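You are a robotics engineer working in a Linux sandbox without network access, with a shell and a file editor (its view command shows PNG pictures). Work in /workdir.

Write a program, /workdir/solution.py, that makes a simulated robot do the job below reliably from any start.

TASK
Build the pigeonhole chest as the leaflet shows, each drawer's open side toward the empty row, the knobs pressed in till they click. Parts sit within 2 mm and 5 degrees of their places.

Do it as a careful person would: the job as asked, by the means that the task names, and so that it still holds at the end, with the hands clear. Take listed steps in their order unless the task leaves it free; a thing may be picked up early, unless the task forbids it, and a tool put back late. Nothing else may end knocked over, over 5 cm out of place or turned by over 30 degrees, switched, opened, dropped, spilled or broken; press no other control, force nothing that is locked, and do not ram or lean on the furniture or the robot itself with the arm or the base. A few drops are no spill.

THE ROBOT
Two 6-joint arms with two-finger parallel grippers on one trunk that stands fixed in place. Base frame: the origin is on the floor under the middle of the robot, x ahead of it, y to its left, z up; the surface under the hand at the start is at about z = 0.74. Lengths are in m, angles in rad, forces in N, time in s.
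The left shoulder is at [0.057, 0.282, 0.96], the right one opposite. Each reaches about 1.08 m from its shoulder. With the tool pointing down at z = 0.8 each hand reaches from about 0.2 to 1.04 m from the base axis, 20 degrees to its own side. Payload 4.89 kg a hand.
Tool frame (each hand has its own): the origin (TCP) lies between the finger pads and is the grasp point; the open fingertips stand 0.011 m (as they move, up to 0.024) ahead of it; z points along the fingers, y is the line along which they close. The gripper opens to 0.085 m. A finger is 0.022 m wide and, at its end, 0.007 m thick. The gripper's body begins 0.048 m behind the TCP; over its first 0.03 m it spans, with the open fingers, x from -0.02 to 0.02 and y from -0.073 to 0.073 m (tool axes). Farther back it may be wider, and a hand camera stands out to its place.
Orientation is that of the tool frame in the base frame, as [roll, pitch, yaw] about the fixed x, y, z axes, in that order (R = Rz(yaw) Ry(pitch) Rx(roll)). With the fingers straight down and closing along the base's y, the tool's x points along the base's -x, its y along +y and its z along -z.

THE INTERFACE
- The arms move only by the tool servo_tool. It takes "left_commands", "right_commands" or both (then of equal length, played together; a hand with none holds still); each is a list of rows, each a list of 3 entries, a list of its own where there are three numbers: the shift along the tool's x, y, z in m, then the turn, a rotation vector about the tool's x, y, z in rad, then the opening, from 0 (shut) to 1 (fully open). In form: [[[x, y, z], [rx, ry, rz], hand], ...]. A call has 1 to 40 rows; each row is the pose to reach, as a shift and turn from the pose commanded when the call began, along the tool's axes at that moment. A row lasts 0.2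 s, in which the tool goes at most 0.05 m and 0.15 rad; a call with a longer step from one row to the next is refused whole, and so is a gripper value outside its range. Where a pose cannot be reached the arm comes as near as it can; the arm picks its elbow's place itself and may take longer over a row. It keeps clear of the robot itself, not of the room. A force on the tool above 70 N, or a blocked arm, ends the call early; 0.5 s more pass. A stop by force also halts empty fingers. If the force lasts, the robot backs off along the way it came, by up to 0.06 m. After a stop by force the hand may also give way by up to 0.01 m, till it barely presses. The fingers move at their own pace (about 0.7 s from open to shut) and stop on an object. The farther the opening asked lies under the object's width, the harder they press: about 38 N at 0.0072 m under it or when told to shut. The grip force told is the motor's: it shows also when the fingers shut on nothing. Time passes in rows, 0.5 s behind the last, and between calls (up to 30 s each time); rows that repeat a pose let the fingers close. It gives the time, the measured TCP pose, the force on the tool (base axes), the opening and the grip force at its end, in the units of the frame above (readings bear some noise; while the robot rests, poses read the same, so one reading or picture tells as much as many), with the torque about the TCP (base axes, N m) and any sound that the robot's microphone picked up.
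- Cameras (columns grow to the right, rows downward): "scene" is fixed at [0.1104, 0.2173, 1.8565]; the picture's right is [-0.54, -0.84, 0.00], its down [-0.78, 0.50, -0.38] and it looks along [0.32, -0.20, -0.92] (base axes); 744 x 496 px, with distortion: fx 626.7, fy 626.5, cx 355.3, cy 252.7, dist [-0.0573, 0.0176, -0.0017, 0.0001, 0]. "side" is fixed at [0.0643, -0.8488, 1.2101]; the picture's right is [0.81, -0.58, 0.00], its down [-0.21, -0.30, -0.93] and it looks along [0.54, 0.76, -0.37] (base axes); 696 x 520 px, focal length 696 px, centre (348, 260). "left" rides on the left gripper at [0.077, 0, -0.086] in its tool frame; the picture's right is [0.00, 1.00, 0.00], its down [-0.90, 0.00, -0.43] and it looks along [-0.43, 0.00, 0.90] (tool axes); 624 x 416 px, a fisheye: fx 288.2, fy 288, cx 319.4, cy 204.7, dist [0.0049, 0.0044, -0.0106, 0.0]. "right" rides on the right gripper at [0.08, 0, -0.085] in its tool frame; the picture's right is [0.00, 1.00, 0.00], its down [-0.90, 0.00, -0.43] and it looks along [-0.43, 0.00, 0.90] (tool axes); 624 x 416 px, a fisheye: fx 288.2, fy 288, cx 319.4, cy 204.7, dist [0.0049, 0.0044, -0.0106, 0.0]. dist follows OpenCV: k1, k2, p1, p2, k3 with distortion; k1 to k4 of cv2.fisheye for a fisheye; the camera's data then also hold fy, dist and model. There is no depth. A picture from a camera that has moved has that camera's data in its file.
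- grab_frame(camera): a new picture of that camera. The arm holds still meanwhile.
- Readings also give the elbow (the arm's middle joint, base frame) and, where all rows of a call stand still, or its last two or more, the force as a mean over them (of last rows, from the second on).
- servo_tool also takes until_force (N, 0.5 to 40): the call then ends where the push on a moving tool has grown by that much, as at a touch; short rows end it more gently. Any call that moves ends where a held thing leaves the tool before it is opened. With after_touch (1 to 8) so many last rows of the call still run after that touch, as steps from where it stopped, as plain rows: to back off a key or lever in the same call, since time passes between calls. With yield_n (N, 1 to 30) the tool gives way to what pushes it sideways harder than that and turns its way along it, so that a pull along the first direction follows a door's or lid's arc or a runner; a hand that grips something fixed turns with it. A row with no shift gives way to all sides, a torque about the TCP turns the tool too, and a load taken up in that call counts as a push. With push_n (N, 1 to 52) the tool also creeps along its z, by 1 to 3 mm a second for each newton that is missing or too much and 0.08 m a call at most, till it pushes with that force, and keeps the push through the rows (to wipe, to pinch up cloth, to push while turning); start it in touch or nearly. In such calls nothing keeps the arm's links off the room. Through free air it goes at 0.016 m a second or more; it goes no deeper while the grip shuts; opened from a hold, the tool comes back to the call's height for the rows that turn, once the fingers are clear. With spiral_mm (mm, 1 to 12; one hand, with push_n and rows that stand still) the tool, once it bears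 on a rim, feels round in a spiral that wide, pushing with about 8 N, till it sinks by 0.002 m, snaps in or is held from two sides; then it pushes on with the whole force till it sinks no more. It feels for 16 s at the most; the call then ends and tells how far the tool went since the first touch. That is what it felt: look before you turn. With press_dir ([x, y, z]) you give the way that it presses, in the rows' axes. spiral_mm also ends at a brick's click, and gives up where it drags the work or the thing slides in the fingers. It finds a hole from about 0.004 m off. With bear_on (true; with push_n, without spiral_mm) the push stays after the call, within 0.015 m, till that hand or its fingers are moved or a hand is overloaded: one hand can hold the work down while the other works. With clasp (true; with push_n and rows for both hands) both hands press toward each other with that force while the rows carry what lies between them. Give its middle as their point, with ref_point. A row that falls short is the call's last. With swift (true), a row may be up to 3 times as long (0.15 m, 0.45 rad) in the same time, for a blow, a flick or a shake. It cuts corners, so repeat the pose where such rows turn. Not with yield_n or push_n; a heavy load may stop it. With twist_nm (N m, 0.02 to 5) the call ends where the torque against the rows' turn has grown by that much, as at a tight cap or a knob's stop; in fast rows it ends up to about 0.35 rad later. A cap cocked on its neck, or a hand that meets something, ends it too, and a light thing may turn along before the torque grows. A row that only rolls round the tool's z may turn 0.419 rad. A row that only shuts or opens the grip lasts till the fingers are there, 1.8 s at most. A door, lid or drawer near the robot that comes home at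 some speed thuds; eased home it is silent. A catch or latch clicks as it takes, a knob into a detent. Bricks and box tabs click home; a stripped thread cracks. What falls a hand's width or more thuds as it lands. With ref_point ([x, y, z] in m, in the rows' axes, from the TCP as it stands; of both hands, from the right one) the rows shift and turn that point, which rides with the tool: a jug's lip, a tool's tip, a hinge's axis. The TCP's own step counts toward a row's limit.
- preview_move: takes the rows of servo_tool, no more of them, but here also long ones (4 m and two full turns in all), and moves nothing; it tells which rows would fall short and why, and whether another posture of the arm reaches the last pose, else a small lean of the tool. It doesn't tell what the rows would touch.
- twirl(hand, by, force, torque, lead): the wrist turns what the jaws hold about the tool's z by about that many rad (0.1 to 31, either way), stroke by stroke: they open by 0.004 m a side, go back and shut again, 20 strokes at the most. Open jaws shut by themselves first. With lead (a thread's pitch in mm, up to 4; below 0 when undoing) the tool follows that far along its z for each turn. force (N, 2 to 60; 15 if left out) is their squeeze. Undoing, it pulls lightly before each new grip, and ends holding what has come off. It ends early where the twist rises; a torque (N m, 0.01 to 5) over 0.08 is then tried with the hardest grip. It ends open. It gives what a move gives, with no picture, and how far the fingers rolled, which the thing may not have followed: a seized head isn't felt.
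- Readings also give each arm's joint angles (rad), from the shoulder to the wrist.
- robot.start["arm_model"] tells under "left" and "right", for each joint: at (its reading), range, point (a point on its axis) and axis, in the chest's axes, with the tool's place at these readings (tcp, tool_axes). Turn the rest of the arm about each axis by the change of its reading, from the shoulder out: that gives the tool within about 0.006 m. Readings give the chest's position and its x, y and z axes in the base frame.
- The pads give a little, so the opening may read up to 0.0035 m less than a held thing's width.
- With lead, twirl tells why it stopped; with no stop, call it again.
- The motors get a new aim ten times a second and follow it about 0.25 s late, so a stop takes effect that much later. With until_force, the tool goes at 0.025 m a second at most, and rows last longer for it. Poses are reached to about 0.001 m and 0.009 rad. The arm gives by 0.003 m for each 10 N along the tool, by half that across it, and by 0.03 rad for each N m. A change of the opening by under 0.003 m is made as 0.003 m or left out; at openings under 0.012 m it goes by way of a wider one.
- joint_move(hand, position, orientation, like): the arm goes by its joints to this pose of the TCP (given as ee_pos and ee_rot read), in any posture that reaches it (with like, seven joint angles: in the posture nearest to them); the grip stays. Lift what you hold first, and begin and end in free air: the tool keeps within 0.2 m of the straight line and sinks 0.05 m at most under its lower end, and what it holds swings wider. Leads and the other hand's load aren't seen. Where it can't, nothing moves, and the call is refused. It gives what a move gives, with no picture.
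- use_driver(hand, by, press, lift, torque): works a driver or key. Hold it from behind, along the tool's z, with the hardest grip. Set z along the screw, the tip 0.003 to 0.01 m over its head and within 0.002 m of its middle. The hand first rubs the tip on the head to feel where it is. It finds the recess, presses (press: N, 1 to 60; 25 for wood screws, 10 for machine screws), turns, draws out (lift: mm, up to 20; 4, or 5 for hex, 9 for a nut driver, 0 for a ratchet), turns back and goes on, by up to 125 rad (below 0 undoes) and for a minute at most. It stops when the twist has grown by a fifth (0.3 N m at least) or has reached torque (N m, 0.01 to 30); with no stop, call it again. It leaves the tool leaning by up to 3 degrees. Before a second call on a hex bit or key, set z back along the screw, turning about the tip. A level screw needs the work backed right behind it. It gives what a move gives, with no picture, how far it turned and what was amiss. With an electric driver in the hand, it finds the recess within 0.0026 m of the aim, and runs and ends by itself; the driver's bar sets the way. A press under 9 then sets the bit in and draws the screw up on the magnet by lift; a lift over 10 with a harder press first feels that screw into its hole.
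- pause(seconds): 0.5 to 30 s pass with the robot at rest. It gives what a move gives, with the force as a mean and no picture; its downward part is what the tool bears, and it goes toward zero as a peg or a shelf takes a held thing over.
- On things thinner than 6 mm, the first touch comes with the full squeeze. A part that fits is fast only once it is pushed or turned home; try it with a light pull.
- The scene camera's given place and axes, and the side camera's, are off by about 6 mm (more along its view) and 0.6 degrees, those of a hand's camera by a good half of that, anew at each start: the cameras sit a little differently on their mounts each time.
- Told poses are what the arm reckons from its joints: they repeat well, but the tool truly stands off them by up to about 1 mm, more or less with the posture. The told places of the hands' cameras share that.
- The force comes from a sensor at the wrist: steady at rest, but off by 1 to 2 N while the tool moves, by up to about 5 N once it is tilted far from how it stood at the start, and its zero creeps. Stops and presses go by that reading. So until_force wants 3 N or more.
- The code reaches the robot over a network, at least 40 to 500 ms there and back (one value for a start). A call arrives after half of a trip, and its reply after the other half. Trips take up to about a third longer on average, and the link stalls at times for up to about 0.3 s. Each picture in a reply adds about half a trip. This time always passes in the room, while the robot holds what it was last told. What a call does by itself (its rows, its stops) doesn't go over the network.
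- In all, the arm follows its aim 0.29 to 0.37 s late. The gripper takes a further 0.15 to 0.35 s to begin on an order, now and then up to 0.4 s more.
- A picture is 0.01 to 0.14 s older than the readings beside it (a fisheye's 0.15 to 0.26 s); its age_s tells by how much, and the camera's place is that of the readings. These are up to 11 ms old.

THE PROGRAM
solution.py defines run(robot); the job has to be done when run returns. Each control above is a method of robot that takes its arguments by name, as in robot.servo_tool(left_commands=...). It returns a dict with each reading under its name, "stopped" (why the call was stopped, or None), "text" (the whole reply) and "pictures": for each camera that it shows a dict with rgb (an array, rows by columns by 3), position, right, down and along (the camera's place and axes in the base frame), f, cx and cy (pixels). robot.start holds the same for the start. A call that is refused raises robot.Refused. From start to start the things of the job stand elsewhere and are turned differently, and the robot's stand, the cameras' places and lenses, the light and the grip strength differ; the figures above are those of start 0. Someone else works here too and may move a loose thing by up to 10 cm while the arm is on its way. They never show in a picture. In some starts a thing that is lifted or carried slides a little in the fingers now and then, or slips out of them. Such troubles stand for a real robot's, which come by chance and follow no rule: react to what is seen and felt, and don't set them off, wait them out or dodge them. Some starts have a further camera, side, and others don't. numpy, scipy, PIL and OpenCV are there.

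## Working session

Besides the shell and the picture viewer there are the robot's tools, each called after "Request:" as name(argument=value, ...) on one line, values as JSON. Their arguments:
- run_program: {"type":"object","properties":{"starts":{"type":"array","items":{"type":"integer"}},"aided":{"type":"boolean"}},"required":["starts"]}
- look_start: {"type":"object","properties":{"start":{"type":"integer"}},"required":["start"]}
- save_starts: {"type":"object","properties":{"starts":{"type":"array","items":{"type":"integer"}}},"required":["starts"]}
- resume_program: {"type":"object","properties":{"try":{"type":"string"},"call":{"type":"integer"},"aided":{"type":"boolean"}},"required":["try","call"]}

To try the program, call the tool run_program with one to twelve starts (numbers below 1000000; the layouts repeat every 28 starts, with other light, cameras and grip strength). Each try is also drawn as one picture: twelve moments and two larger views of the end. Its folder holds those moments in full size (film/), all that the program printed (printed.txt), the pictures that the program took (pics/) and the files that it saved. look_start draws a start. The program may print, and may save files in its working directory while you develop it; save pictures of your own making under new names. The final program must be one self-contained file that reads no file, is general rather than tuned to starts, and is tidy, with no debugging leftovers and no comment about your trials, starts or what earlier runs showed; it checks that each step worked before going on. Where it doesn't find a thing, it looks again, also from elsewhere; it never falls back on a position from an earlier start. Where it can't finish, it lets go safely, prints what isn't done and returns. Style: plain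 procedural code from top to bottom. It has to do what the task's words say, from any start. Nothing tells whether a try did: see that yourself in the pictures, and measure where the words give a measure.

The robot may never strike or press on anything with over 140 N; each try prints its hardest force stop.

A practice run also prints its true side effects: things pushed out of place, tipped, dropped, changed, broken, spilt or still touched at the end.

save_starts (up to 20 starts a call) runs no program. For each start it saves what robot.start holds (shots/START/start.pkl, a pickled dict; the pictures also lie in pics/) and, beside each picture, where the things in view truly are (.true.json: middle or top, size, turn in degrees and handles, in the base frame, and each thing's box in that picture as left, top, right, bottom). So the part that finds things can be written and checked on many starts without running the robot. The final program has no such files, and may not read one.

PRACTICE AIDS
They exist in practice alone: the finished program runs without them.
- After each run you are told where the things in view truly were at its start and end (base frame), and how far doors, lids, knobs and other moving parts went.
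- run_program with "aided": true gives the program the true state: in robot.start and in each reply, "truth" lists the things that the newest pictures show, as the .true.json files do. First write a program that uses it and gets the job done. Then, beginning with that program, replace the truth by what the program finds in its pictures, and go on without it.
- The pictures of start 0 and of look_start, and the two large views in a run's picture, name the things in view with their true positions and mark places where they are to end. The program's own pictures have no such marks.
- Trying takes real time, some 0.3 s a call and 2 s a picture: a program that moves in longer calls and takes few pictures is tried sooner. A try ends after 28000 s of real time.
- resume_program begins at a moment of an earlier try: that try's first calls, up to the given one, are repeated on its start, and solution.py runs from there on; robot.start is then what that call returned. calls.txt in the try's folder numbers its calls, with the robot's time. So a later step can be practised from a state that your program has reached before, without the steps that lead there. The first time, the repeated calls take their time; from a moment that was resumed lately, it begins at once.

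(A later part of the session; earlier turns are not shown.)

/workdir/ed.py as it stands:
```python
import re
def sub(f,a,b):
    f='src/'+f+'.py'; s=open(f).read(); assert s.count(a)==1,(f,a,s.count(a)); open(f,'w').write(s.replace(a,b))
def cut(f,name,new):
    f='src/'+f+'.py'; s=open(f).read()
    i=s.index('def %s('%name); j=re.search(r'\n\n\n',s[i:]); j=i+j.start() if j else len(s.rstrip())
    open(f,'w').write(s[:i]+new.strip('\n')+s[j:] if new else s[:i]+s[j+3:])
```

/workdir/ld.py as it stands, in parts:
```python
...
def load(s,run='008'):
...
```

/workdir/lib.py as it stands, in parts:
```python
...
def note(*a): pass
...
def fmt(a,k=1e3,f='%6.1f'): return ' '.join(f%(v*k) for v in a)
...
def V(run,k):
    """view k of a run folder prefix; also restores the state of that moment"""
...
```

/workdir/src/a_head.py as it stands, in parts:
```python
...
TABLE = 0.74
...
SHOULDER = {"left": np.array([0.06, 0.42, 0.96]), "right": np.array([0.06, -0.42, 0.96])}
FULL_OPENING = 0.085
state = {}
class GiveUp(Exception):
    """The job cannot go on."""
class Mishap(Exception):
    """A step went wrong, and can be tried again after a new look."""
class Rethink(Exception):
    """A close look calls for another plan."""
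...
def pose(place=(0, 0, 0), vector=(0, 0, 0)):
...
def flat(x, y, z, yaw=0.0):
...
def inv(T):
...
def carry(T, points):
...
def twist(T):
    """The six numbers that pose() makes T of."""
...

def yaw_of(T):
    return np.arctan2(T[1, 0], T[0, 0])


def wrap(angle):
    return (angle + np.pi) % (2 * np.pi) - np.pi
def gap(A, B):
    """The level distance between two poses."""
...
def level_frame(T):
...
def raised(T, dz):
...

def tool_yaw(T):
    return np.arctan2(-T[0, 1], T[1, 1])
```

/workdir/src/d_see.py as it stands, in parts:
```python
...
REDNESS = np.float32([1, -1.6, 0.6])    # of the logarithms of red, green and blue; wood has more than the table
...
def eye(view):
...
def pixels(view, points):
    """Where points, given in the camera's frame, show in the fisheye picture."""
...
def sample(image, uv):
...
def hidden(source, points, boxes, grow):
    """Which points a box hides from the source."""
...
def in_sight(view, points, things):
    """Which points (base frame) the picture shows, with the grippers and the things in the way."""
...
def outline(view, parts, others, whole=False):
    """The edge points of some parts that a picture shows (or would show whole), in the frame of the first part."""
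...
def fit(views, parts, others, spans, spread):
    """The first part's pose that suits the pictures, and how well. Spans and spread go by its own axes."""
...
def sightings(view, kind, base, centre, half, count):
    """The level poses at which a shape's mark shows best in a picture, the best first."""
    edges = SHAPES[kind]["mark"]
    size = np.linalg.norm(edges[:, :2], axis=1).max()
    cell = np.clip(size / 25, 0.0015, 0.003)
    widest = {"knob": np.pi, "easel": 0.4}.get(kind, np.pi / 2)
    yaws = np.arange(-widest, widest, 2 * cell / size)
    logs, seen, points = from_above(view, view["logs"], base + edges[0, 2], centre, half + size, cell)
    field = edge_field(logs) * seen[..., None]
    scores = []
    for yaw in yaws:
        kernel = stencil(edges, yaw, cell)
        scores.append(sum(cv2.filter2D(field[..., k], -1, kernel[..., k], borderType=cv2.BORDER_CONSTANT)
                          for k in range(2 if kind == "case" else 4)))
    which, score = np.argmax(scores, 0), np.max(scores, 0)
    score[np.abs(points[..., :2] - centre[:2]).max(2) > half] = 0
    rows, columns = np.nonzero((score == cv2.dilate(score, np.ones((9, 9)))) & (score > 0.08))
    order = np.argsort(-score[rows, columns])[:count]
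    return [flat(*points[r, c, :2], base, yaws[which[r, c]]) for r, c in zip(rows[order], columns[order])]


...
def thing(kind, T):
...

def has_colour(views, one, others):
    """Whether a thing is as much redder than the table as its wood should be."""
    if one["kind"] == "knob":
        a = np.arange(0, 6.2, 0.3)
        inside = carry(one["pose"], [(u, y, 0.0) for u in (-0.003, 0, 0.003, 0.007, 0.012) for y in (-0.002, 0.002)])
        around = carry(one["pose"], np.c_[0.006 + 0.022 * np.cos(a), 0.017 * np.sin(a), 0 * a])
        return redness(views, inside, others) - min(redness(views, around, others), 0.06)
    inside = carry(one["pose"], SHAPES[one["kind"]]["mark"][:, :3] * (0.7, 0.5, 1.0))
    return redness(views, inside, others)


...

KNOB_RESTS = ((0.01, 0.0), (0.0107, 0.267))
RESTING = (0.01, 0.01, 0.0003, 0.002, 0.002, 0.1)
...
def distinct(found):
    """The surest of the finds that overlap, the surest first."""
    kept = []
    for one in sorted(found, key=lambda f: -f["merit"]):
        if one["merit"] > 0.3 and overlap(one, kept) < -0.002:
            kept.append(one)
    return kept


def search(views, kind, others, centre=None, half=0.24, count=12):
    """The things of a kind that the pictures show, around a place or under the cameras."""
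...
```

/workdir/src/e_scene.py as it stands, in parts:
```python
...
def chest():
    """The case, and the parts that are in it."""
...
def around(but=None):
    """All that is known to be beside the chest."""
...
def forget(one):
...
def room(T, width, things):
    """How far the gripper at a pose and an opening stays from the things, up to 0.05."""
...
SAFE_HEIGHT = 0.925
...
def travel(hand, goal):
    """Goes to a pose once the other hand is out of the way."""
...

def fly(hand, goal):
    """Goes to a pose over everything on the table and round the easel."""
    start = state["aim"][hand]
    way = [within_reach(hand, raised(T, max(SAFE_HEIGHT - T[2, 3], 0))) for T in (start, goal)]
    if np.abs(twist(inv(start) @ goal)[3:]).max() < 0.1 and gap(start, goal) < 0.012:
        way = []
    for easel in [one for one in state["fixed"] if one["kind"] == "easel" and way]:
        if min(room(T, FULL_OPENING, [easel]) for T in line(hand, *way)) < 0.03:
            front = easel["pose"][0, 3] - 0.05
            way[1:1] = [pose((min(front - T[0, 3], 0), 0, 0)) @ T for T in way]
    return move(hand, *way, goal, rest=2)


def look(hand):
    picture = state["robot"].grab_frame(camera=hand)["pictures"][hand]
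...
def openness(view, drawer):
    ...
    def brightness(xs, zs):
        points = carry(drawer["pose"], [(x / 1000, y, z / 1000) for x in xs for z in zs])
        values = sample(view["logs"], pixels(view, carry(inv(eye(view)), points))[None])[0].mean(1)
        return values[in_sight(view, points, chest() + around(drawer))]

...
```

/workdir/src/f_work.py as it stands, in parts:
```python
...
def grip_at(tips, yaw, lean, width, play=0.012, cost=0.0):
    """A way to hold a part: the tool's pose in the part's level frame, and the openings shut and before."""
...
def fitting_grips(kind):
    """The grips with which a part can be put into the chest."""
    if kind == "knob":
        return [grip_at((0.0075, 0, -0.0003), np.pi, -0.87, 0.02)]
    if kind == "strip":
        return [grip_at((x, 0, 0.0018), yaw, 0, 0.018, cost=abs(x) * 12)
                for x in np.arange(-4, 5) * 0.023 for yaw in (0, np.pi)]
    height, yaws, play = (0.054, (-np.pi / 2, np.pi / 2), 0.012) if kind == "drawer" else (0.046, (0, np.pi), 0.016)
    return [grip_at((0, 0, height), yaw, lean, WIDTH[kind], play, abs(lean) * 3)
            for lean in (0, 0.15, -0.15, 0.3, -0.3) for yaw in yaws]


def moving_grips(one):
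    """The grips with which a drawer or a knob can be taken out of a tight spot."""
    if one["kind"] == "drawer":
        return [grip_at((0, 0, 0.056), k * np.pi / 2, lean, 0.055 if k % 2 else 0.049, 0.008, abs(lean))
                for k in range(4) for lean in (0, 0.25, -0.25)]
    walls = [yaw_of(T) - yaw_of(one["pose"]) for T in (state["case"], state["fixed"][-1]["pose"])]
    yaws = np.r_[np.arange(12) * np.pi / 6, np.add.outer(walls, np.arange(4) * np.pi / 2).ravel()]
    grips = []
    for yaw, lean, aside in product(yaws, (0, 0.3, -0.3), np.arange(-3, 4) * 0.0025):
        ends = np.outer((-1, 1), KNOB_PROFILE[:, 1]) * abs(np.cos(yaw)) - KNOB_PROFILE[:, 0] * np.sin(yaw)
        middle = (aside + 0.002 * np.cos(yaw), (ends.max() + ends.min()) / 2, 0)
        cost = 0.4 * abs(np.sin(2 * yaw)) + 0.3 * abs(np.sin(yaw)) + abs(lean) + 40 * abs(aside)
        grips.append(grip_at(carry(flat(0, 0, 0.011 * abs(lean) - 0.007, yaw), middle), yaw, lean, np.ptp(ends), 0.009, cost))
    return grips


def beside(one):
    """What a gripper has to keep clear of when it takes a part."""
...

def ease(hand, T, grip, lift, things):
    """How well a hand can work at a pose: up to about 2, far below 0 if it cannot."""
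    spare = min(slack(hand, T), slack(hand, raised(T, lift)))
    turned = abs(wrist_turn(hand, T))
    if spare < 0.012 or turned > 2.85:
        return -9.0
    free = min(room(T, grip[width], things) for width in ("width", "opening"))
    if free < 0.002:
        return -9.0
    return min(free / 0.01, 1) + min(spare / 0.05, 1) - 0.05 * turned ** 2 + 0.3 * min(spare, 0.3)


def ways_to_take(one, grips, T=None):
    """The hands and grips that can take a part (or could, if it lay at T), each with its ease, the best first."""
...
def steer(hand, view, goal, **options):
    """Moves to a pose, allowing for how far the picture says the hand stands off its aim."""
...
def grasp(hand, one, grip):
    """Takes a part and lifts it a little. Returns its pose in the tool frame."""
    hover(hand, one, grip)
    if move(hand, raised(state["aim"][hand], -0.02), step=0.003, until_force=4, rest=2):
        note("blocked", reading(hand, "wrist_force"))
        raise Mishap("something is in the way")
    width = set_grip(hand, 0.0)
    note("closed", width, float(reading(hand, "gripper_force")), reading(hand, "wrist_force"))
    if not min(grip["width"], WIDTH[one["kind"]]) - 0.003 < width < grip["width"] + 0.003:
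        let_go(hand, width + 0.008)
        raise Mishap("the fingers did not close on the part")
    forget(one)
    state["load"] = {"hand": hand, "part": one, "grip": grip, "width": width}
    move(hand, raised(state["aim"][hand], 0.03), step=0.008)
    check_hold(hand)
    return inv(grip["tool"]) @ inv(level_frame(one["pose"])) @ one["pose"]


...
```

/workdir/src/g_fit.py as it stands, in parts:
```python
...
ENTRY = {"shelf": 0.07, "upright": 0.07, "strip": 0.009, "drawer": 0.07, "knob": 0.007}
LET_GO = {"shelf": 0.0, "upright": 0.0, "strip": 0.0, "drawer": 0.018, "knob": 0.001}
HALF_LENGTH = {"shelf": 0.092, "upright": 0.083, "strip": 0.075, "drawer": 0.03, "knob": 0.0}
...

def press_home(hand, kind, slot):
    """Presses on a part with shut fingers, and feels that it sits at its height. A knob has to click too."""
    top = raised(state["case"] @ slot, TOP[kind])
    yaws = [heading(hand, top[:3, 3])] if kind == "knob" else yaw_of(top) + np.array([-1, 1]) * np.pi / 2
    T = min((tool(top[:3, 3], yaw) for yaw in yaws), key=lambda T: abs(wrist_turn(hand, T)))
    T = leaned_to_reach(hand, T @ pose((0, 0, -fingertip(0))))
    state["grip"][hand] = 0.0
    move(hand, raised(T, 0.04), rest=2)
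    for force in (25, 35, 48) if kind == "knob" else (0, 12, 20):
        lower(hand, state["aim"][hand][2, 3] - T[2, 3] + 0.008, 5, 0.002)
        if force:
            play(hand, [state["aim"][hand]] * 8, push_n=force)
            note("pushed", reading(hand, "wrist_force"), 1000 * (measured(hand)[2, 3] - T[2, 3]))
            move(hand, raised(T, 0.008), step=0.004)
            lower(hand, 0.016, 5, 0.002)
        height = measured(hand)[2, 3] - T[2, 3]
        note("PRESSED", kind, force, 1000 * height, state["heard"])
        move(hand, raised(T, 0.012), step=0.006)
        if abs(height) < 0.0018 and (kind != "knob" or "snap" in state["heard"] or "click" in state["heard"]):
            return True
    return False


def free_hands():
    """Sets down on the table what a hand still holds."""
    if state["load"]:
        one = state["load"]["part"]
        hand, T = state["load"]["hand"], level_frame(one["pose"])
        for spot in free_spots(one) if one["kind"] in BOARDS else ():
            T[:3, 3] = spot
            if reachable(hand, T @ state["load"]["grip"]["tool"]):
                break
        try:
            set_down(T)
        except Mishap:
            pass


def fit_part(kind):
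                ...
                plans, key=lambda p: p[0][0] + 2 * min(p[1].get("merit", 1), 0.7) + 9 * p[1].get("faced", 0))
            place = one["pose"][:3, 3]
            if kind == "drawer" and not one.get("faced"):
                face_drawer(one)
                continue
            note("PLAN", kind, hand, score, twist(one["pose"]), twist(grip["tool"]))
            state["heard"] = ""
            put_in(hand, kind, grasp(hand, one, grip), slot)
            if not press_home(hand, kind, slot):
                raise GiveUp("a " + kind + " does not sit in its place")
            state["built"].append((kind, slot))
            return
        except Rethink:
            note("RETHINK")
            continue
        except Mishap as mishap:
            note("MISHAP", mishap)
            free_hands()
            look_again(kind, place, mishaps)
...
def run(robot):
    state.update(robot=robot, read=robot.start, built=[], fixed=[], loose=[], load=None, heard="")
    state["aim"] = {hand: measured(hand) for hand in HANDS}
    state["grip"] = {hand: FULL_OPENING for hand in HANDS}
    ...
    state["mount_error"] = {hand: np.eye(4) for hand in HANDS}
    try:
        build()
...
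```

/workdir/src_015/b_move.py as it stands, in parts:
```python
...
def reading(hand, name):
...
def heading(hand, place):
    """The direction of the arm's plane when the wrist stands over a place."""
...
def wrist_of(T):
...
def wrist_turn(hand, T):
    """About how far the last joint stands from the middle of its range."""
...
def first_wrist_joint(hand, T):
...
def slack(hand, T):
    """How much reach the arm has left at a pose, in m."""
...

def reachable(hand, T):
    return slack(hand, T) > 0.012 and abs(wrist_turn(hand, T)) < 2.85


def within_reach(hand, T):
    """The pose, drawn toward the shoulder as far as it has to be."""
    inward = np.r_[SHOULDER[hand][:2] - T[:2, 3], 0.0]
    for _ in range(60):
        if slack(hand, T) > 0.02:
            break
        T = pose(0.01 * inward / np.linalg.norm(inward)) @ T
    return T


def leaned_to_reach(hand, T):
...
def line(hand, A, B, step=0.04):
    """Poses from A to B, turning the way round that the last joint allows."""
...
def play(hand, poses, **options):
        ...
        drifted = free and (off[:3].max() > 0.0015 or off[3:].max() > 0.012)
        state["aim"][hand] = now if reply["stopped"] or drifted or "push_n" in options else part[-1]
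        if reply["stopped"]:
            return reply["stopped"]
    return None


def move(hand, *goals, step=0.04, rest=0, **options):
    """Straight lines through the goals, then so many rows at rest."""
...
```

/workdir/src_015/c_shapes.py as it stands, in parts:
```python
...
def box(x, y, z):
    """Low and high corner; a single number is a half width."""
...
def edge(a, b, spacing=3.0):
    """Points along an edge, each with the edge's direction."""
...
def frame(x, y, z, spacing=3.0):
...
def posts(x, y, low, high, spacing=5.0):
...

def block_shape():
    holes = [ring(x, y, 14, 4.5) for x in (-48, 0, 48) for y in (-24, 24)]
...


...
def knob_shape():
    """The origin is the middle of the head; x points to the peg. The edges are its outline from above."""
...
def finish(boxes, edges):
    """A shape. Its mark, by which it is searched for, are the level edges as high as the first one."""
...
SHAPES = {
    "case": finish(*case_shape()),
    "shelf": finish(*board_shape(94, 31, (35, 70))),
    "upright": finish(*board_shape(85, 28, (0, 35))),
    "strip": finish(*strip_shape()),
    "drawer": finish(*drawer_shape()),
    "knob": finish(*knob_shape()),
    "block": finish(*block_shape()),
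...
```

```bash
cd /workdir && python - <<'E'
from ed import *
# --- yaw
cut('a_head','tool_yaw','')
cut('a_head','yaw_of','''
def yaw_of(T):
    """The turn about the vertical, told by the y axis, which suits a leaning hand as well."""
    return np.arctan2(-T[0, 1], T[1, 1])
''')
import re
for f in ('b_move','f_work','g_fit','e_scene'):
    s=open('src/%s.py'%f).read().replace('tool_yaw(','yaw_of('); open('src/%s.py'%f,'w').write(s)
s=open('src/a_head.py').read().rstrip('\n')+'\n'; open('src/a_head.py','w').write(s)
# --- reach
cut('b_move','reachable','''
def reachable(hand, T):
    """Whether the arm is neither stretched out nor folded up at a pose, nor its last joint at an end."""
    unfolded = np.linalg.norm((first_wrist_joint(hand, T) - SHOULDER[hand])[:2]) > 0.17
    return unfolded and slack(hand, T) > 0.012 and abs(wrist_turn(hand, T)) < 2.85
''')
cut('b_move','within_reach','''
def within_reach(hand, T):
    """The pose, drawn toward the shoulder or pushed away from it as far as it has to be."""
    for _ in range(6):
        a = heading(hand, wrist_of(T))
        ahead = np.array([np.cos(a), np.sin(a), 0.0])
        near = (first_wrist_joint(hand, T) - SHOULDER[hand]) @ ahead
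        T = pose(ahead * (max(0.16 - near, 0) - max(0.015 - slack(hand, T), 0))) @ T
    return T
''')
sub('b_move','''        if reply["stopped"]:
            return reply["stopped"]
''','''        if reply["stopped"] or ("out of reach" in reply["text"] and off[:3].max() > 0.004):
            return reply["stopped"] or "out of reach"
''')
sub('b_move','''now if reply["stopped"] or drifted or "push_n" in options else''','''now if reply["stopped"] or drifted or "push_n" in options or "out of reach" in reply["text"] else''')
cut('e_scene','fly','''
def fly(hand, goal):
    """Goes to a pose over everything on the table and round the easel. Returns why it stopped early, or None."""
    start = state["aim"][hand]
    if np.abs(twist(inv(start) @ goal)[3:]).max() < 0.1 and gap(start, goal) < 0.012:
        return move(hand, goal, rest=2)
    ends = [within_reach(hand, raised(T, max(SAFE_HEIGHT - T[2, 3], 0))) for T in (start, goal)]
    for easel in [one for one in state["fixed"] if one["kind"] == "easel"]:
        if min(room(T, FULL_OPENING, [easel]) for T in line(hand, *ends)) < 0.03:
            front = easel["pose"][0, 3] - 0.05
            ends[1:1] = [pose((min(front - T[0, 3], 0), 0, 0)) @ T for T in ends]
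    way = [within_reach(hand, T) for A, B in zip(ends, ends[1:]) for T in line(hand, A, B)]
    return move(hand, ends[0], *way, goal, rest=2)
''')
cut('f_work','ease','''
def ease(hand, T, grip, lift, things):
    """How well a hand can work at a pose: up to about 2, less where it has failed, far below 0 if it cannot."""
    failures = sum(h == hand and np.abs(twist(inv(F) @ T) / (0.01, 0.01, 0.01, 0.2, 0.2, 0.2)).max() < 1
                   for h, F in state["failed"])
    if failures > 1 or not (reachable(hand, T) and reachable(hand, raised(T, lift))):
        return -9.0
    free = min(room(T, grip[width], things) for width in ("width", "opening"))
    if free < 0.002:
        return -9.0
    spare = slack(hand, raised(T, lift))
    return min(free / 0.01, 1) + min(spare / 0.05, 1) + 0.3 * min(spare, 0.3) - 0.05 * wrist_turn(hand, T) ** 2 - failures / 2
''')
sub('g_fit','loose=[], load=None','loose=[], failed=[], load=None')
cut('f_work','hover','''
def fail(hand, T, reason):
    """Notes that a hand could not work at a pose, and gives up the step."""
    state["failed"].append((hand, T))
    raise Mishap(reason)


def hover(hand, one, grip):
    """Brings the fingers to 0.02 m over a grip, by a close look at the part."""
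    state["grip"][hand] = grip["opening"]
    T = level_frame(one["pose"]) @ grip["tool"]
    if travel(hand, raised(T, 0.05)):
        fail(hand, T, "the arm did not get there")
    view = look(hand)
    seen = judge(view, one, beside(one), 0.006)
    note("hover", one["kind"], seen["quality"], seen["merit"], seen["showing"], twist(inv(one["pose"]) @ seen["pose"]))
    if (seen["merit"] if one["kind"] == "knob" else seen["quality"]) < 0.35:
        forget(one)
        fail(hand, T, "the part is not where it was")
    turned = abs(wrap(yaw_of(seen["pose"]) - yaw_of(one["pose"])))
    one.update(seen, faced=one.get("faced", False) and turned < 0.5)
    T = level_frame(one["pose"]) @ grip["tool"]
    if turned > 0.5 or room(T, grip["opening"], beside(one)) < 0.0015:
        raise Rethink()
    if steer(hand, view, raised(T, 0.02), step=0.005, until_force=5):
        fail(hand, T, "something is in the way")
''')
sub('f_work','''    if move(hand, raised(state["aim"][hand], -0.02), step=0.003, until_force=4, rest=2):
        note("blocked", reading(hand, "wrist_force"))
        raise Mishap("something is in the way")
''','''    T = raised(state["aim"][hand], -0.02)
    if move(hand, T, step=0.003, until_force=4, rest=2):
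        fail(hand, T, "something is in the way")
''')
sub('f_work','raise Mishap("the fingers did not close on the part")','fail(hand, T, "the fingers did not close on the part")')
# --- deeper grips, press
sub('f_work','(0.054, (-np.pi / 2, np.pi / 2), 0.012) if kind == "drawer" else (0.046,','(0.038, (-np.pi / 2, np.pi / 2), 0.012) if kind == "drawer" else (0.034,')
sub('f_work','grip_at((0, 0, 0.056), k * np.pi / 2, lean','grip_at((0, 0, 0.04 if k % 2 else 0.054), k * np.pi / 2, lean')
sub('g_fit','"drawer": 0.018, "knob"','"drawer": 0.034, "knob"')
sub('g_fit','move(hand, raised(T, 0.04), rest=2)','move(hand, raised(T, 0.045), rest=2)')
sub('g_fit','''        if abs(height) < 0.0018 and (kind != "knob" or "snap" in state["heard"] or "click" in state["heard"]):
            return True
    return False''','''        if height < -0.005:
            raise Mishap("the part is not in its place")
        if height < 0.0013 and (kind != "knob" or "snap" in state["heard"] or "click" in state["heard"]):
            return
    raise GiveUp("a " + kind + " does not sit right")''')
sub('g_fit','''            if not press_home(hand, kind, slot):
                raise GiveUp("a " + kind + " does not sit in its place")
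''','''            press_home(hand, kind, slot)
''')
# --- fallen drawers
sub('c_shapes','def block_shape','''def lying_shape(half_width, height):
    """A drawer that lies with its front toward x."""
    plate = [edge((27, half_width, height), (27, -half_width, height))] + posts(27, half_width, 2, height)[2:]
    return [box(35, half_width, (0, height))], frame(35, half_width, height) + posts(35, half_width, 2, height) + plate


def overturned_shape():
    """A drawer that stands on its front."""
    return [box(24.5, 27.5, (0, 70))], frame(24.5, 27.5, 70) + frame(24.5, 27.5, 8) + posts(24.5, 27.5, 2, 70)


def block_shape''')
sub('c_shapes','''    "knob": finish(*knob_shape()),''','''    "drawer on its back": finish(*lying_shape(27.5, 49)),
    "drawer on its side": finish(*lying_shape(24.5, 55)),
    "drawer on its front": finish(*overturned_shape()),
    "knob": finish(*knob_shape()),''')
sub('d_see','''    widest = {"knob": np.pi, "easel": 0.4}.get(kind, np.pi / 2)''','''    widest = np.pi if kind in ("knob",) + LYING else 0.4 if kind == "easel" else np.pi / 2''')
cut('d_see','has_colour','''
def has_colour(view, one, others):
    """Whether a thing has the red or the pale wood where it should."""
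    kind, top = one["kind"], SHAPES[one["kind"]]["mark"][:, :3]
    if kind in LYING:
        front, back = (redness(view, carry(one["pose"], top * (0.02, 0.8, 1) + (x, 0, 0)), others) for x in (0.031, -0.033))
        return front > max(0.11, back + 0.03)
    least, most = {"drawer": (0.11, 1), "strip": (0.13, 1), "drawer on its front": (0.02, 0.13)}.get(kind, (-1, 1))
    return least < redness(view, carry(one["pose"], top * (0.7, 0.5, 1)), others) < most


def likeness(view, knob, others):
    """How well a patch of pale wood on the bare table fills a knob's outline, and no more than that."""
    T, source = knob["pose"], eye(view)[:3, 3]
    ray = T[:3, 3] - source
    axes = np.linalg.svd(ray[None])[2][1:]
    grid = np.array(list(product(np.arange(-0.03, 0.03, 0.002), repeat=2)))
    outside = np.min([np.linalg.norm(grid - u * axes @ T[:3, 0], axis=1) - r
                      for u, r in ((0.001, 0.0095), (0.012, 0.0058), (0.0185, 0.004))], axis=0)
    points = T[:3, 3] + grid @ axes
    inner, outer = points[outside < -0.0015], points[np.abs(outside - 0.0045) < 0.0015]
    shows, *bare = (in_sight(view, p, others) for p in (inner, behind(source, inner), behind(source, outer)))
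    if shows.sum() < 20 or bare[1].sum() < 15:
        return 0.0
    inner, outer = inner[shows], outer[bare[1]]
    wood, table = (colours(view, p) @ (REDNESS + 0.06) for p in (inner, outer))
    step = np.median(wood) - np.median(table)
    divide = np.median(table) + 0.45 * step
    plausible = redness(view, inner, []) < 0.16 and redness(view, outer, []) < 0.09
    seen = min(shows.mean() / 0.8, 1) * min(0.6 + 0.6 * bare[0].mean(), 1) * min(0.5 + bare[1].mean(), 1)
    return plausible * seen * (wood > divide).mean() * (table < divide).mean() * np.clip(step / 0.04 - 0.5, 0, 1)
''')
cut('d_see','redness','''
def colours(view, points):
    return sample(view["logs"], pixels(view, carry(inv(eye(view)), points))[None])[0]


def redness(view, points, others):
    """How much redder than the table those points are that show."""
    shown = in_sight(view, points, others)
    return np.median(colours(view, points)[shown] @ REDNESS) - view["table_red"] if shown.any() else 0.0


def behind(source, points):
    """Where the rays through points meet the table."""
    return source + (points - source) * (TABLE + 0.001 - source[2]) / (points[:, 2:] - source[2])
''')
cut('d_see','settle','''
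def settle(views, one, others, span=0.004):
    """Fits a thing that rests on the table or in the rack."""
    kind, T = one["kind"], one["pose"]
    size = np.linalg.norm(SHAPES[kind]["mark"][:, :2], axis=1).max()
    spans = (span, 0.04 if kind == "easel" else span, 0, 0, 0, min(span / size, 0.3))
    spread = RESTING
    starts = [T, T @ flat(0, 0, 0, np.pi / 2)] if kind in ("drawer", "drawer on its front") else [T]
    if kind == "knob":
        spread = (0.01, 0.01, 0.0005, 0.001, 0.008, 0.2)
        starts = [flat(*T[:2, 3], TABLE + z, yaw_of(T)) @ pose(vector=(0, dip, 0)) for z, dip in KNOB_RESTS]
    T, quality = max((fit(views, [thing(kind, S)], others, spans, spread) for S in starts), key=lambda f: f[1])
    if kind == "knob":
        T, quality = fit(views, [thing(kind, T)], others, np.zeros(6), spread)
    return dict(thing(kind, T), quality=quality)
''')
cut('d_see','judge','''
def judge(view, one, others, span=0.004):
    """A thing fitted to one picture, with its merit: how well it fits, less if much of it is hidden."""
    seen = settle([view], one, others, span)
    showing = len(outline(view, [seen], others)) / len(outline(view, [seen], [], whole=True))
    if one["kind"] == "knob":
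        merit = likeness(view, seen, others) * min(0.6 + 0.6 * seen["quality"], 1)
    else:
        merit = seen["quality"] * min(showing / 0.7, 1) * has_colour(view, seen, others)
    return dict(seen, showing=showing, merit=merit)
''')
sub('d_see','''KNOB_RESTS = ((0.01''','''LYING = ("drawer on its back", "drawer on its side")
KNOB_RESTS = ((0.01''')
sub('d_see','if one["merit"] > 0.3 and','if one["merit"] > 0.35 and')
sub('e_scene','''        values = sample(view["logs"], pixels(view, carry(inv(eye(view)), points))[None])[0].mean(1)
        return values[in_sight(''','''        return colours(view, points).mean(1)[in_sight(''')
E
cat > t25.py <<'E'
from lib import *
from t22 import crop
R=pickle.load(open('ds/all.pk','rb')); last=None
for r in R:
    if (r['run'],r['k'])!=last:
        last=(r['run'],r['k']); v=V(*last)
        if r['k']<18: V(r['run'],18)
        others=chest()+[o for o in around() if o['kind']!='knob']
    r['m']=likeness(v,r,others)*min(0.6+0.6*r['quality'],1)
T=[r for r in R if r['d']<0.012]
for r in R: r['near']=r['d']<0.022
b=np.arange(0,1.01,.1)
for sel in (lambda r:r['d']<0.012,lambda r:0.012<=r['d']<0.022,lambda r:r['d']>=0.022): print(np.histogram([r['m'] for r in R if sel(r)],b)[0])
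print([(r['run'][4:],r['k'],round(r['m'],2),fmt(r['pose'][:2,3],f='%.0f')) for r in sorted(R,key=lambda r:-r['m']) if r['d']>0.022][:12])
v=[V('015_start57',k) for k in (92,93,94,97,98,99)]
for w in v:
    oth=chest()+[o for o in around() if o['kind']!='drawer']
    print([(k[-5:],'%.2f'%f['merit'],fmt(twist(f['pose'])[[0,1,5]],f='%.0f')) for k in ('drawer','drawer on its front')+LYING for f in search([w],k,oth)])
E
python t25.py
```

```text
[ 9  6  5  7 18 17 28 65 75 71]
[31  6  4 12 21 15  3  0  0  0]
[930   3   3   3   7   0   0   0   0   0]
[('start105', 166, np.float64(0.48), '895 206'), ('start105', 134, np.float64(0.44), '491 -388'), ('start88', 127, np.float64(0.43), '957 -254'), ('start97', 1, np.float64(0.42), '586 93'), ('start88', 131, np.float64(0.42), '954 150'), ('start97', 72, np.float64(0.42), '587 96'), ('start105', 167, np.float64(0.4), '1105 204'), ('start105', 134, np.float64(0.39), '492 -410'), ('start88', 165, np.float64(0.38), '957 -254'), ('start85', 158, np.float64(0.34), '1055 154'), ('start105', 134, np.float64(0.29), '491 -432'), ('start105', 167, np.float64(0.25), '1071 204')]
[('rawer', '0.48', '698 -198 -975'), (' back', '0.74', '707 -213 -987'), (' side', '0.68', '703 -210 -988')]
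[('rawer', '0.44', '697 -208 569'), (' back', '0.74', '707 -213 -990'), (' side', '0.66', '701 -213 -989')]
[('rawer', '0.86', '697 -389 -188'), ('rawer', '0.46', '693 -219 -980'), ('rawer', '0.36', '597 -159 -8'), (' back', '0.84', '707 -213 -990'), (' back', '0.38', '607 -150 3140'), (' side', '0.79', '701 -215 -990'), (' side', '0.39', '706 -392 2930')]
[('rawer', '0.52', '699 -197 -969'), (' back', '0.74', '707 -212 -988'), (' side', '0.66', '703 -209 -987')]
[('rawer', '0.69', '697 -388 -190'), ('rawer', '0.65', '700 -214 -980'), (' back', '0.74', '707 -213 -997'), (' side', '0.57', '703 -214 -992')]
[('rawer', '0.44', '709 -216 583'), (' back', '0.72', '707 -212 -987'), (' side', '0.54', '706 -217 -989')]
```

```bash
cd /workdir && wc -l src/*.py && cat src/a_head.py src/b_move.py src/c_shapes.py
```

```text
   90 src/a_head.py
  130 src/b_move.py
  147 src/c_shapes.py
  357 src/d_see.py
  309 src/e_scene.py
  230 src/f_work.py
  269 src/g_fit.py
 1532 total
"""Builds the pigeonhole chest: shelves, uprights, edge strips, drawers, knobs."""
from functools import lru_cache
from itertools import product

import cv2
import numpy as np
from scipy.ndimage import gaussian_filter1d
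from scipy.optimize import least_squares
from scipy.spatial import ConvexHull
from scipy.spatial.transform import Rotation

TABLE = 0.74
UP = np.array([0.0, 0.0, 1.0])
HANDS = ("left", "right")
SHOULDER = {"left": np.array([0.06, 0.42, 0.96]), "right": np.array([0.06, -0.42, 0.96])}
FULL_OPENING = 0.085

state = {}


class GiveUp(Exception):
    """The job cannot go on."""


class Mishap(Exception):
    """A step went wrong, and can be tried again after a new look."""


class Rethink(Exception):
    """A close look calls for another plan."""


# ---------------------------------------------------------------- poses (4 x 4 matrices)

def turn(vector):
    return Rotation.from_rotvec(vector).as_matrix()


def pose(place=(0, 0, 0), vector=(0, 0, 0)):
    T = np.eye(4)
    T[:3, :3], T[:3, 3] = turn(vector), place
    return T


def flat(x, y, z, yaw=0.0):
    return pose((x, y, z), (0, 0, yaw))


def inv(T):
    return np.linalg.inv(T)


def carry(T, points):
    return np.asarray(points, float) @ T[:3, :3].T + T[:3, 3]


def twist(T):
    """The six numbers that pose() makes T of."""
    return np.r_[T[:3, 3], Rotation.from_matrix(T[:3, :3]).as_rotvec()]


def yaw_of(T):
    """The turn about the vertical, told by the y axis, which suits a leaning hand as well."""
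    return np.arctan2(-T[0, 1], T[1, 1])


def wrap(angle):
    return (angle + np.pi) % (2 * np.pi) - np.pi


def gap(A, B):
    """The level distance between two poses."""
    return np.linalg.norm(A[:2, 3] - B[:2, 3])


def level_frame(T):
    return flat(*T[:3, 3], yaw_of(T))


def raised(T, dz):
    return pose((0, 0, dz)) @ T


def half_turns(T):
    return [T, T @ flat(0, 0, 0, np.pi)]


def tool(place, yaw, lean=0.0):
    """A hand pointing down, its camera looking toward yaw; a lean above 0 swings the fingers that way."""
    return pose(place, (0, 0, yaw)) @ pose(vector=(0, np.pi - lean, 0))


# ---------------------------------------------------------------- moving

def take_readings(reply):
    state["read"] = reply
    state["heard"] += reply["text"].partition("heard:")[2].partition("\n")[0]
    return reply


def reading(hand, name):
    return np.array(state["read"][hand + "_" + name], float)


def measured(hand):
    T = pose(reading(hand, "ee_pos"))
    T[:3, :3] = Rotation.from_euler("xyz", reading(hand, "ee_rot")).as_matrix()
    return T


def heading(hand, place):
    """The direction of the arm's plane when the wrist stands over a place."""
    dx, dy = place[:2] - SHOULDER[hand][:2]
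    side = np.arcsin(min(0.133 / np.hypot(dx, dy), 1.0))
    return np.arctan2(dy, dx) + (side if hand == "left" else -side)


def wrist_of(T):
    return T[:3, 3] - 0.242 * T[:3, 2]


def wrist_turn(hand, T):
    """About how far the last joint stands from the middle of its range."""
    return wrap(yaw_of(T) - heading(hand, wrist_of(T)))


def first_wrist_joint(hand, T):
    a = heading(hand, wrist_of(T))
    across = np.array([-np.sin(a), np.cos(a), 0.0])
    axis = np.cross(T[:3, 2], across)
    return wrist_of(T) - 0.1 * axis / np.linalg.norm(axis) + across * (0.133 if hand == "left" else -0.133)


def slack(hand, T):
    """How much reach the arm has left at a pose, in m."""
    return 0.817 - np.linalg.norm(first_wrist_joint(hand, T) - SHOULDER[hand])


def reachable(hand, T):
    """Whether the arm is neither stretched out nor folded up at a pose, nor its last joint at an end."""
    unfolded = np.linalg.norm((first_wrist_joint(hand, T) - SHOULDER[hand])[:2]) > 0.17
    return unfolded and slack(hand, T) > 0.012 and abs(wrist_turn(hand, T)) < 2.85


def within_reach(hand, T):
    """The pose, drawn toward the shoulder or pushed away from it as far as it has to be."""
    for _ in range(6):
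        a = heading(hand, wrist_of(T))
        ahead = np.array([np.cos(a), np.sin(a), 0.0])
        near = (first_wrist_joint(hand, T) - SHOULDER[hand]) @ ahead
        T = pose(ahead * (max(0.16 - near, 0) - max(0.015 - slack(hand, T), 0))) @ T
    return T


def leaned_to_reach(hand, T):
    """The pose, leaned outward about the grasp point as far as it has to be."""
    a = heading(hand, T[:3, 3])
    for _ in range(30):
        if slack(hand, T) > 0.011:
            break
        T = T.copy()
        T[:3, :3] = turn(0.02 * np.array([np.sin(a), -np.cos(a), 0.0])) @ T[:3, :3]
    return T


def line(hand, A, B, step=0.04):
    """Poses from A to B, turning the way round that the last joint allows."""
    yaws = [heading(hand, wrist_of(T)) + wrist_turn(hand, T) for T in (A, B)]
    if gap(A, B) < 0.02 and abs(wrap(yaws[1] - yaws[0])) < 0.3:
        yaws[1] = yaws[0] + wrap(yaws[1] - yaws[0])
    rest = [turn((0, 0, -yaw)) @ T[:3, :3] for yaw, T in zip(yaws, (A, B))]
    swing = Rotation.from_matrix(rest[0].T @ rest[1]).as_rotvec()
    angle = np.hypot(yaws[1] - yaws[0], np.linalg.norm(swing))
    count = int(max(np.linalg.norm(B[:3, 3] - A[:3, 3]) / step, angle / min(0.11, 10 * step))) + 1
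    poses = []
    for t in np.arange(1, count + 1) / count:
        T = pose(A[:3, 3] + t * (B[:3, 3] - A[:3, 3]), (0, 0, yaws[0] + t * (yaws[1] - yaws[0])))
        T[:3, :3] = T[:3, :3] @ rest[0] @ turn(t * swing)
        poses.append(T)
    return poses


def play(hand, poses, **options):
    """Sends poses as rows. Returns why the arm stopped early, or None."""
    for first in range(0, len(poses), 40):
        back = inv(state["aim"][hand])
        part = poses[first:first + 40]
        rows = [twist(back @ T) for T in part]
        rows = [[row[:3].tolist(), row[3:].tolist(), state["grip"][hand] / FULL_OPENING] for row in rows]
        reply = take_readings(state["robot"].servo_tool(**{hand + "_commands": rows}, **options))
        now = measured(hand)
        off = np.abs(twist(inv(now) @ part[-1]))
        free = np.linalg.norm(reading(hand, "wrist_force")) < 2.0
        drifted = free and (off[:3].max() > 0.0015 or off[3:].max() > 0.012)
        state["aim"][hand] = now if reply["stopped"] or drifted or "push_n" in options or "out of reach" in reply["text"] else part[-1]
        if reply["stopped"] or ("out of reach" in reply["text"] and off[:3].max() > 0.004):
            return reply["stopped"] or "out of reach"
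    return None


def move(hand, *goals, step=0.04, rest=0, **options):
    """Straight lines through the goals, then so many rows at rest."""
    poses, last = [], state["aim"][hand]
    for goal in goals:
        goal = leaned_to_reach(hand, goal)
        poses += line(hand, last, goal, step)
        last = goal
    return play(hand, poses + [last] * rest, **options)


def set_grip(hand, width):
    """Asks for an opening, waits for the fingers and returns the opening they have."""
    state["grip"][hand] = float(np.clip(width, 0.0, FULL_OPENING))
    play(hand, [state["aim"][hand]] * 3)
    return float(reading(hand, "grip_width"))


def fingertip(width):
    """How far the fingertips stand ahead of the grasp point at an opening."""
    return np.sqrt(0.0572 ** 2 - (width / 2 - 0.0062) ** 2) - 0.0328


# ---------------------------------------------------------------- shapes (given in mm, kept in m)

def box(x, y, z):
    """Low and high corner; a single number is a half width."""
    return np.array([a if isinstance(a, tuple) else (-a, a) for a in (x, y, z)], float).T / 1000


def edge(a, b, spacing=3.0):
    """Points along an edge, each with the edge's direction."""
    a, b = np.array(a, float), np.array(b, float)
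    length = np.linalg.norm(b - a)
    count = max(int(length / spacing), 1)
    t = (np.arange(count)[:, None] + 1) / (count + 1)
    return np.hstack([(a + t * (b - a)) / 1000, np.tile((b - a) / length, (count, 1))])


def frame(x, y, z, spacing=3.0):
    corners = [(-x, -y, z), (x, -y, z), (x, y, z), (-x, y, z)]
    return [edge(corners[k - 1], corners[k], spacing) for k in range(4)]


def posts(x, y, low, high, spacing=5.0):
    return [edge((i * x, j * y, low), (i * x, j * y, high), spacing) for i in (-1, 1) for j in (-1, 1)]


def ring(x, y, z, radius, count=12):
    a = np.arange(count) * 2 * np.pi / count
    points = np.c_[x + radius * np.cos(a), y + radius * np.sin(a), z + 0 * a] / 1000
    return np.c_[points, np.sin(a), -np.cos(a), 0 * a]


def depth_in(boxes, points):
    """How deep points lie in the nearest box; below 0 outside."""
    q = np.abs(points[:, None] - boxes.mean(1)) - (boxes[:, 1] - boxes[:, 0]) / 2
    return -(np.linalg.norm(np.maximum(q, 0), axis=2) + np.minimum(q.max(2), 0)).min(1)


def case_shape():
    boxes = [box(108, 99, (0, 6)), box(108, (86, 99), (0, 76)), box((95, 108), 99, (0, 76))]
    boxes += [box(x, (81, 86), (0, 76)) for x in (27.5, (34.5, 108), (-108, -34.5))]
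    boxes += [box((90, 95), y, (0, 76)) for y in (24.5, (31.5, 99), (-99, -31.5))]
    boxes += [box((x - 3, x + 3), (87, 93), (76, 85)) for x in (-75, 75)]
    edges = frame(108, 99, 76, 4.0) + posts(108, 99, 0, 76)
    for s in (-1, 1):
        edges += [edge((a, s * 81, 76), (b, s * 81, 76), 4.0) for a, b in ((-90, -34.5), (-27.5, 27.5), (34.5, 90))]
        edges += [edge((s * 90, a, 76), (s * 90, b, 76), 4.0) for a, b in ((-81, -31.5), (-24.5, 24.5), (31.5, 81))]
    for side in (-3.5, 3.5):
        edges += posts(31 + side, 81, 30, 76, 8.0) + posts(90, 28 + side, 30, 76, 8.0)
    return boxes + [-b[::-1] * (1, 1, -1) for b in boxes], edges


def board_shape(half, slot, slot_z):
    solid_z = (0, 35) if slot_z[0] else (35, 70)
    spans = ((-half, -slot - 3.5), (3.5 - slot, slot - 3.5), (slot + 3.5, half))
    boxes = [box(half, 3, solid_z)] + [box(x, 3, (0, 70)) for x in spans]
    edges = []
    for a, b in spans if slot_z[0] else [(-half, half)]:
        edges += [e + ((a + b) / 2000, 0, 0, 0, 0, 0) for e in frame((b - a) / 2, 3, 70, 2.0)]
    for a, b in [(-half, half)] if slot_z[0] else spans:
        edges += [edge((a, y, 0), (b, y, 0), 3.0) for y in (-3, 3)]
    return boxes, edges + posts(half, 3, 0, 70) + posts(slot - 3.5, 3, *slot_z) + posts(slot + 3.5, 3, *slot_z)


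def strip_shape():
    edges = frame(108, 9, 10) + frame(108, 9, 0, 6.0) + [ring(x, 0, 10, 3.6) for x in (-75, 75)]
    return [box(108, 9, (0, 10))], edges


def drawer_shape():
    edges = frame(27.5, 24.5, 70) + frame(27.5, 24.5, 62) + posts(27.5, 24.5, 2, 70) + [ring(0, 0, 70, 4.2)]
    return [box(27.5, 24.5, (0, 70))], edges


def lying_shape(half_width, height):
    """A drawer that lies with its front toward x."""
    plate = [edge((27, half_width, height), (27, -half_width, height))] + posts(27, half_width, 2, height)[2:]
    return [box(35, half_width, (0, height))], frame(35, half_width, height) + posts(35, half_width, 2, height) + plate


def overturned_shape():
    """A drawer that stands on its front."""
    return [box(24.5, 27.5, (0, 70))], frame(24.5, 27.5, 70) + frame(24.5, 27.5, 8) + posts(24.5, 27.5, 2, 70)


def block_shape():
    holes = [ring(x, y, 14, 4.5) for x in (-48, 0, 48) for y in (-24, 24)]
    return [box(75, 45, (0, 14))], frame(75, 45, 14) + holes


def rack_shape():
    return [box(55, 85, (0, 25))], [edge((-55, y, 25), (55, y, 25)) for y in (-85, 85)]


def easel_shape():
    """The leaflet on its stand: the origin is the middle of its foot, and it leans back along x."""
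    boxes = [box((k * 15.7, 192), 213, (0, k * 25.2 + 25.2)) for k in range(10)]
    sides = [edge((-1, y, 2), (156, y, 254), 10) for y in (-210, 210)]
    return boxes, [edge((-1, 210, 2), (-1, -210, 2), 6)] + sides


KNOB_PROFILE = np.array([(-7, 0), (-7, 7), (-4, 10), (4, 10), (9, 5), (15, 7), (15, 4), (22, 4), (22, 0)]) / 1000


def knob_shape():
    """The origin is the middle of the head; x points to the peg. The edges are its outline from above."""
    corners = [(1000 * u, -1000 * r, 0) for u, r in KNOB_PROFILE[1:-1]]
    corners += [(u, -r, 0) for u, r, _ in corners[::-1]]
    boxes = [box((-7, 4), 7, 7), box((4, 15), 4, 4), box((15, 22), 2.8, 2.8)]
    return boxes, [edge(corners[k - 1], corners[k], 1.5) for k in range(len(corners))]


def finish(boxes, edges):
    """A shape. Its mark, by which it is searched for, are the level edges as high as the first one."""
    edges = np.vstack(edges)
    mark = edges[(np.abs(edges[:, 2] - edges[0, 2]) < 1e-6) & (edges[:, 5] == 0)]
    return {"boxes": np.array([np.sort(b, axis=0) for b in boxes]), "edges": edges, "mark": mark}


SHAPES = {
    "case": finish(*case_shape()),
    "shelf": finish(*board_shape(94, 31, (35, 70))),
    "upright": finish(*board_shape(85, 28, (0, 35))),
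    "strip": finish(*strip_shape()),
    "drawer": finish(*drawer_shape()),
    "drawer on its back": finish(*lying_shape(27.5, 49)),
    "drawer on its side": finish(*lying_shape(24.5, 55)),
    "drawer on its front": finish(*overturned_shape()),
    "knob": finish(*knob_shape()),
    "block": finish(*block_shape()),
    "rack": finish(*rack_shape()),
    "easel": finish(*easel_shape()),
}


def gripper_boxes(width):
    """The gripper at an opening, in the tool frame."""
    g, tip = 500 * width, 1000 * fingertip(width)
    knuckle = 62 + 11 * width / FULL_OPENING
    side = [box(11, (g, g + 8), (tip - 6, tip)), box(11, (g, g + 13), (tip - 44, tip - 6)),
            box(14, (g, g + 31), (tip - 56, tip - 44)), box(20, (g / 2 + 4, g + 20), (tip - 66, tip - 46)),
            box(15, (g / 2 + 4, (g + 31 + knuckle) / 2), (tip - 72, tip - 56)),
            box(20, (g / 4 + 4, knuckle), (-100, tip - 72))]
    body = [box(20, 38, (-100, -63)), box(38, 38, (-160, -90)),
            box((60, 97), 22, (-118, -80)), box((-58, -30), 22, (-110, -78))]
    return np.array(side + [np.sort(b * (1, -1, 1), axis=0) for b in side] + body)
```

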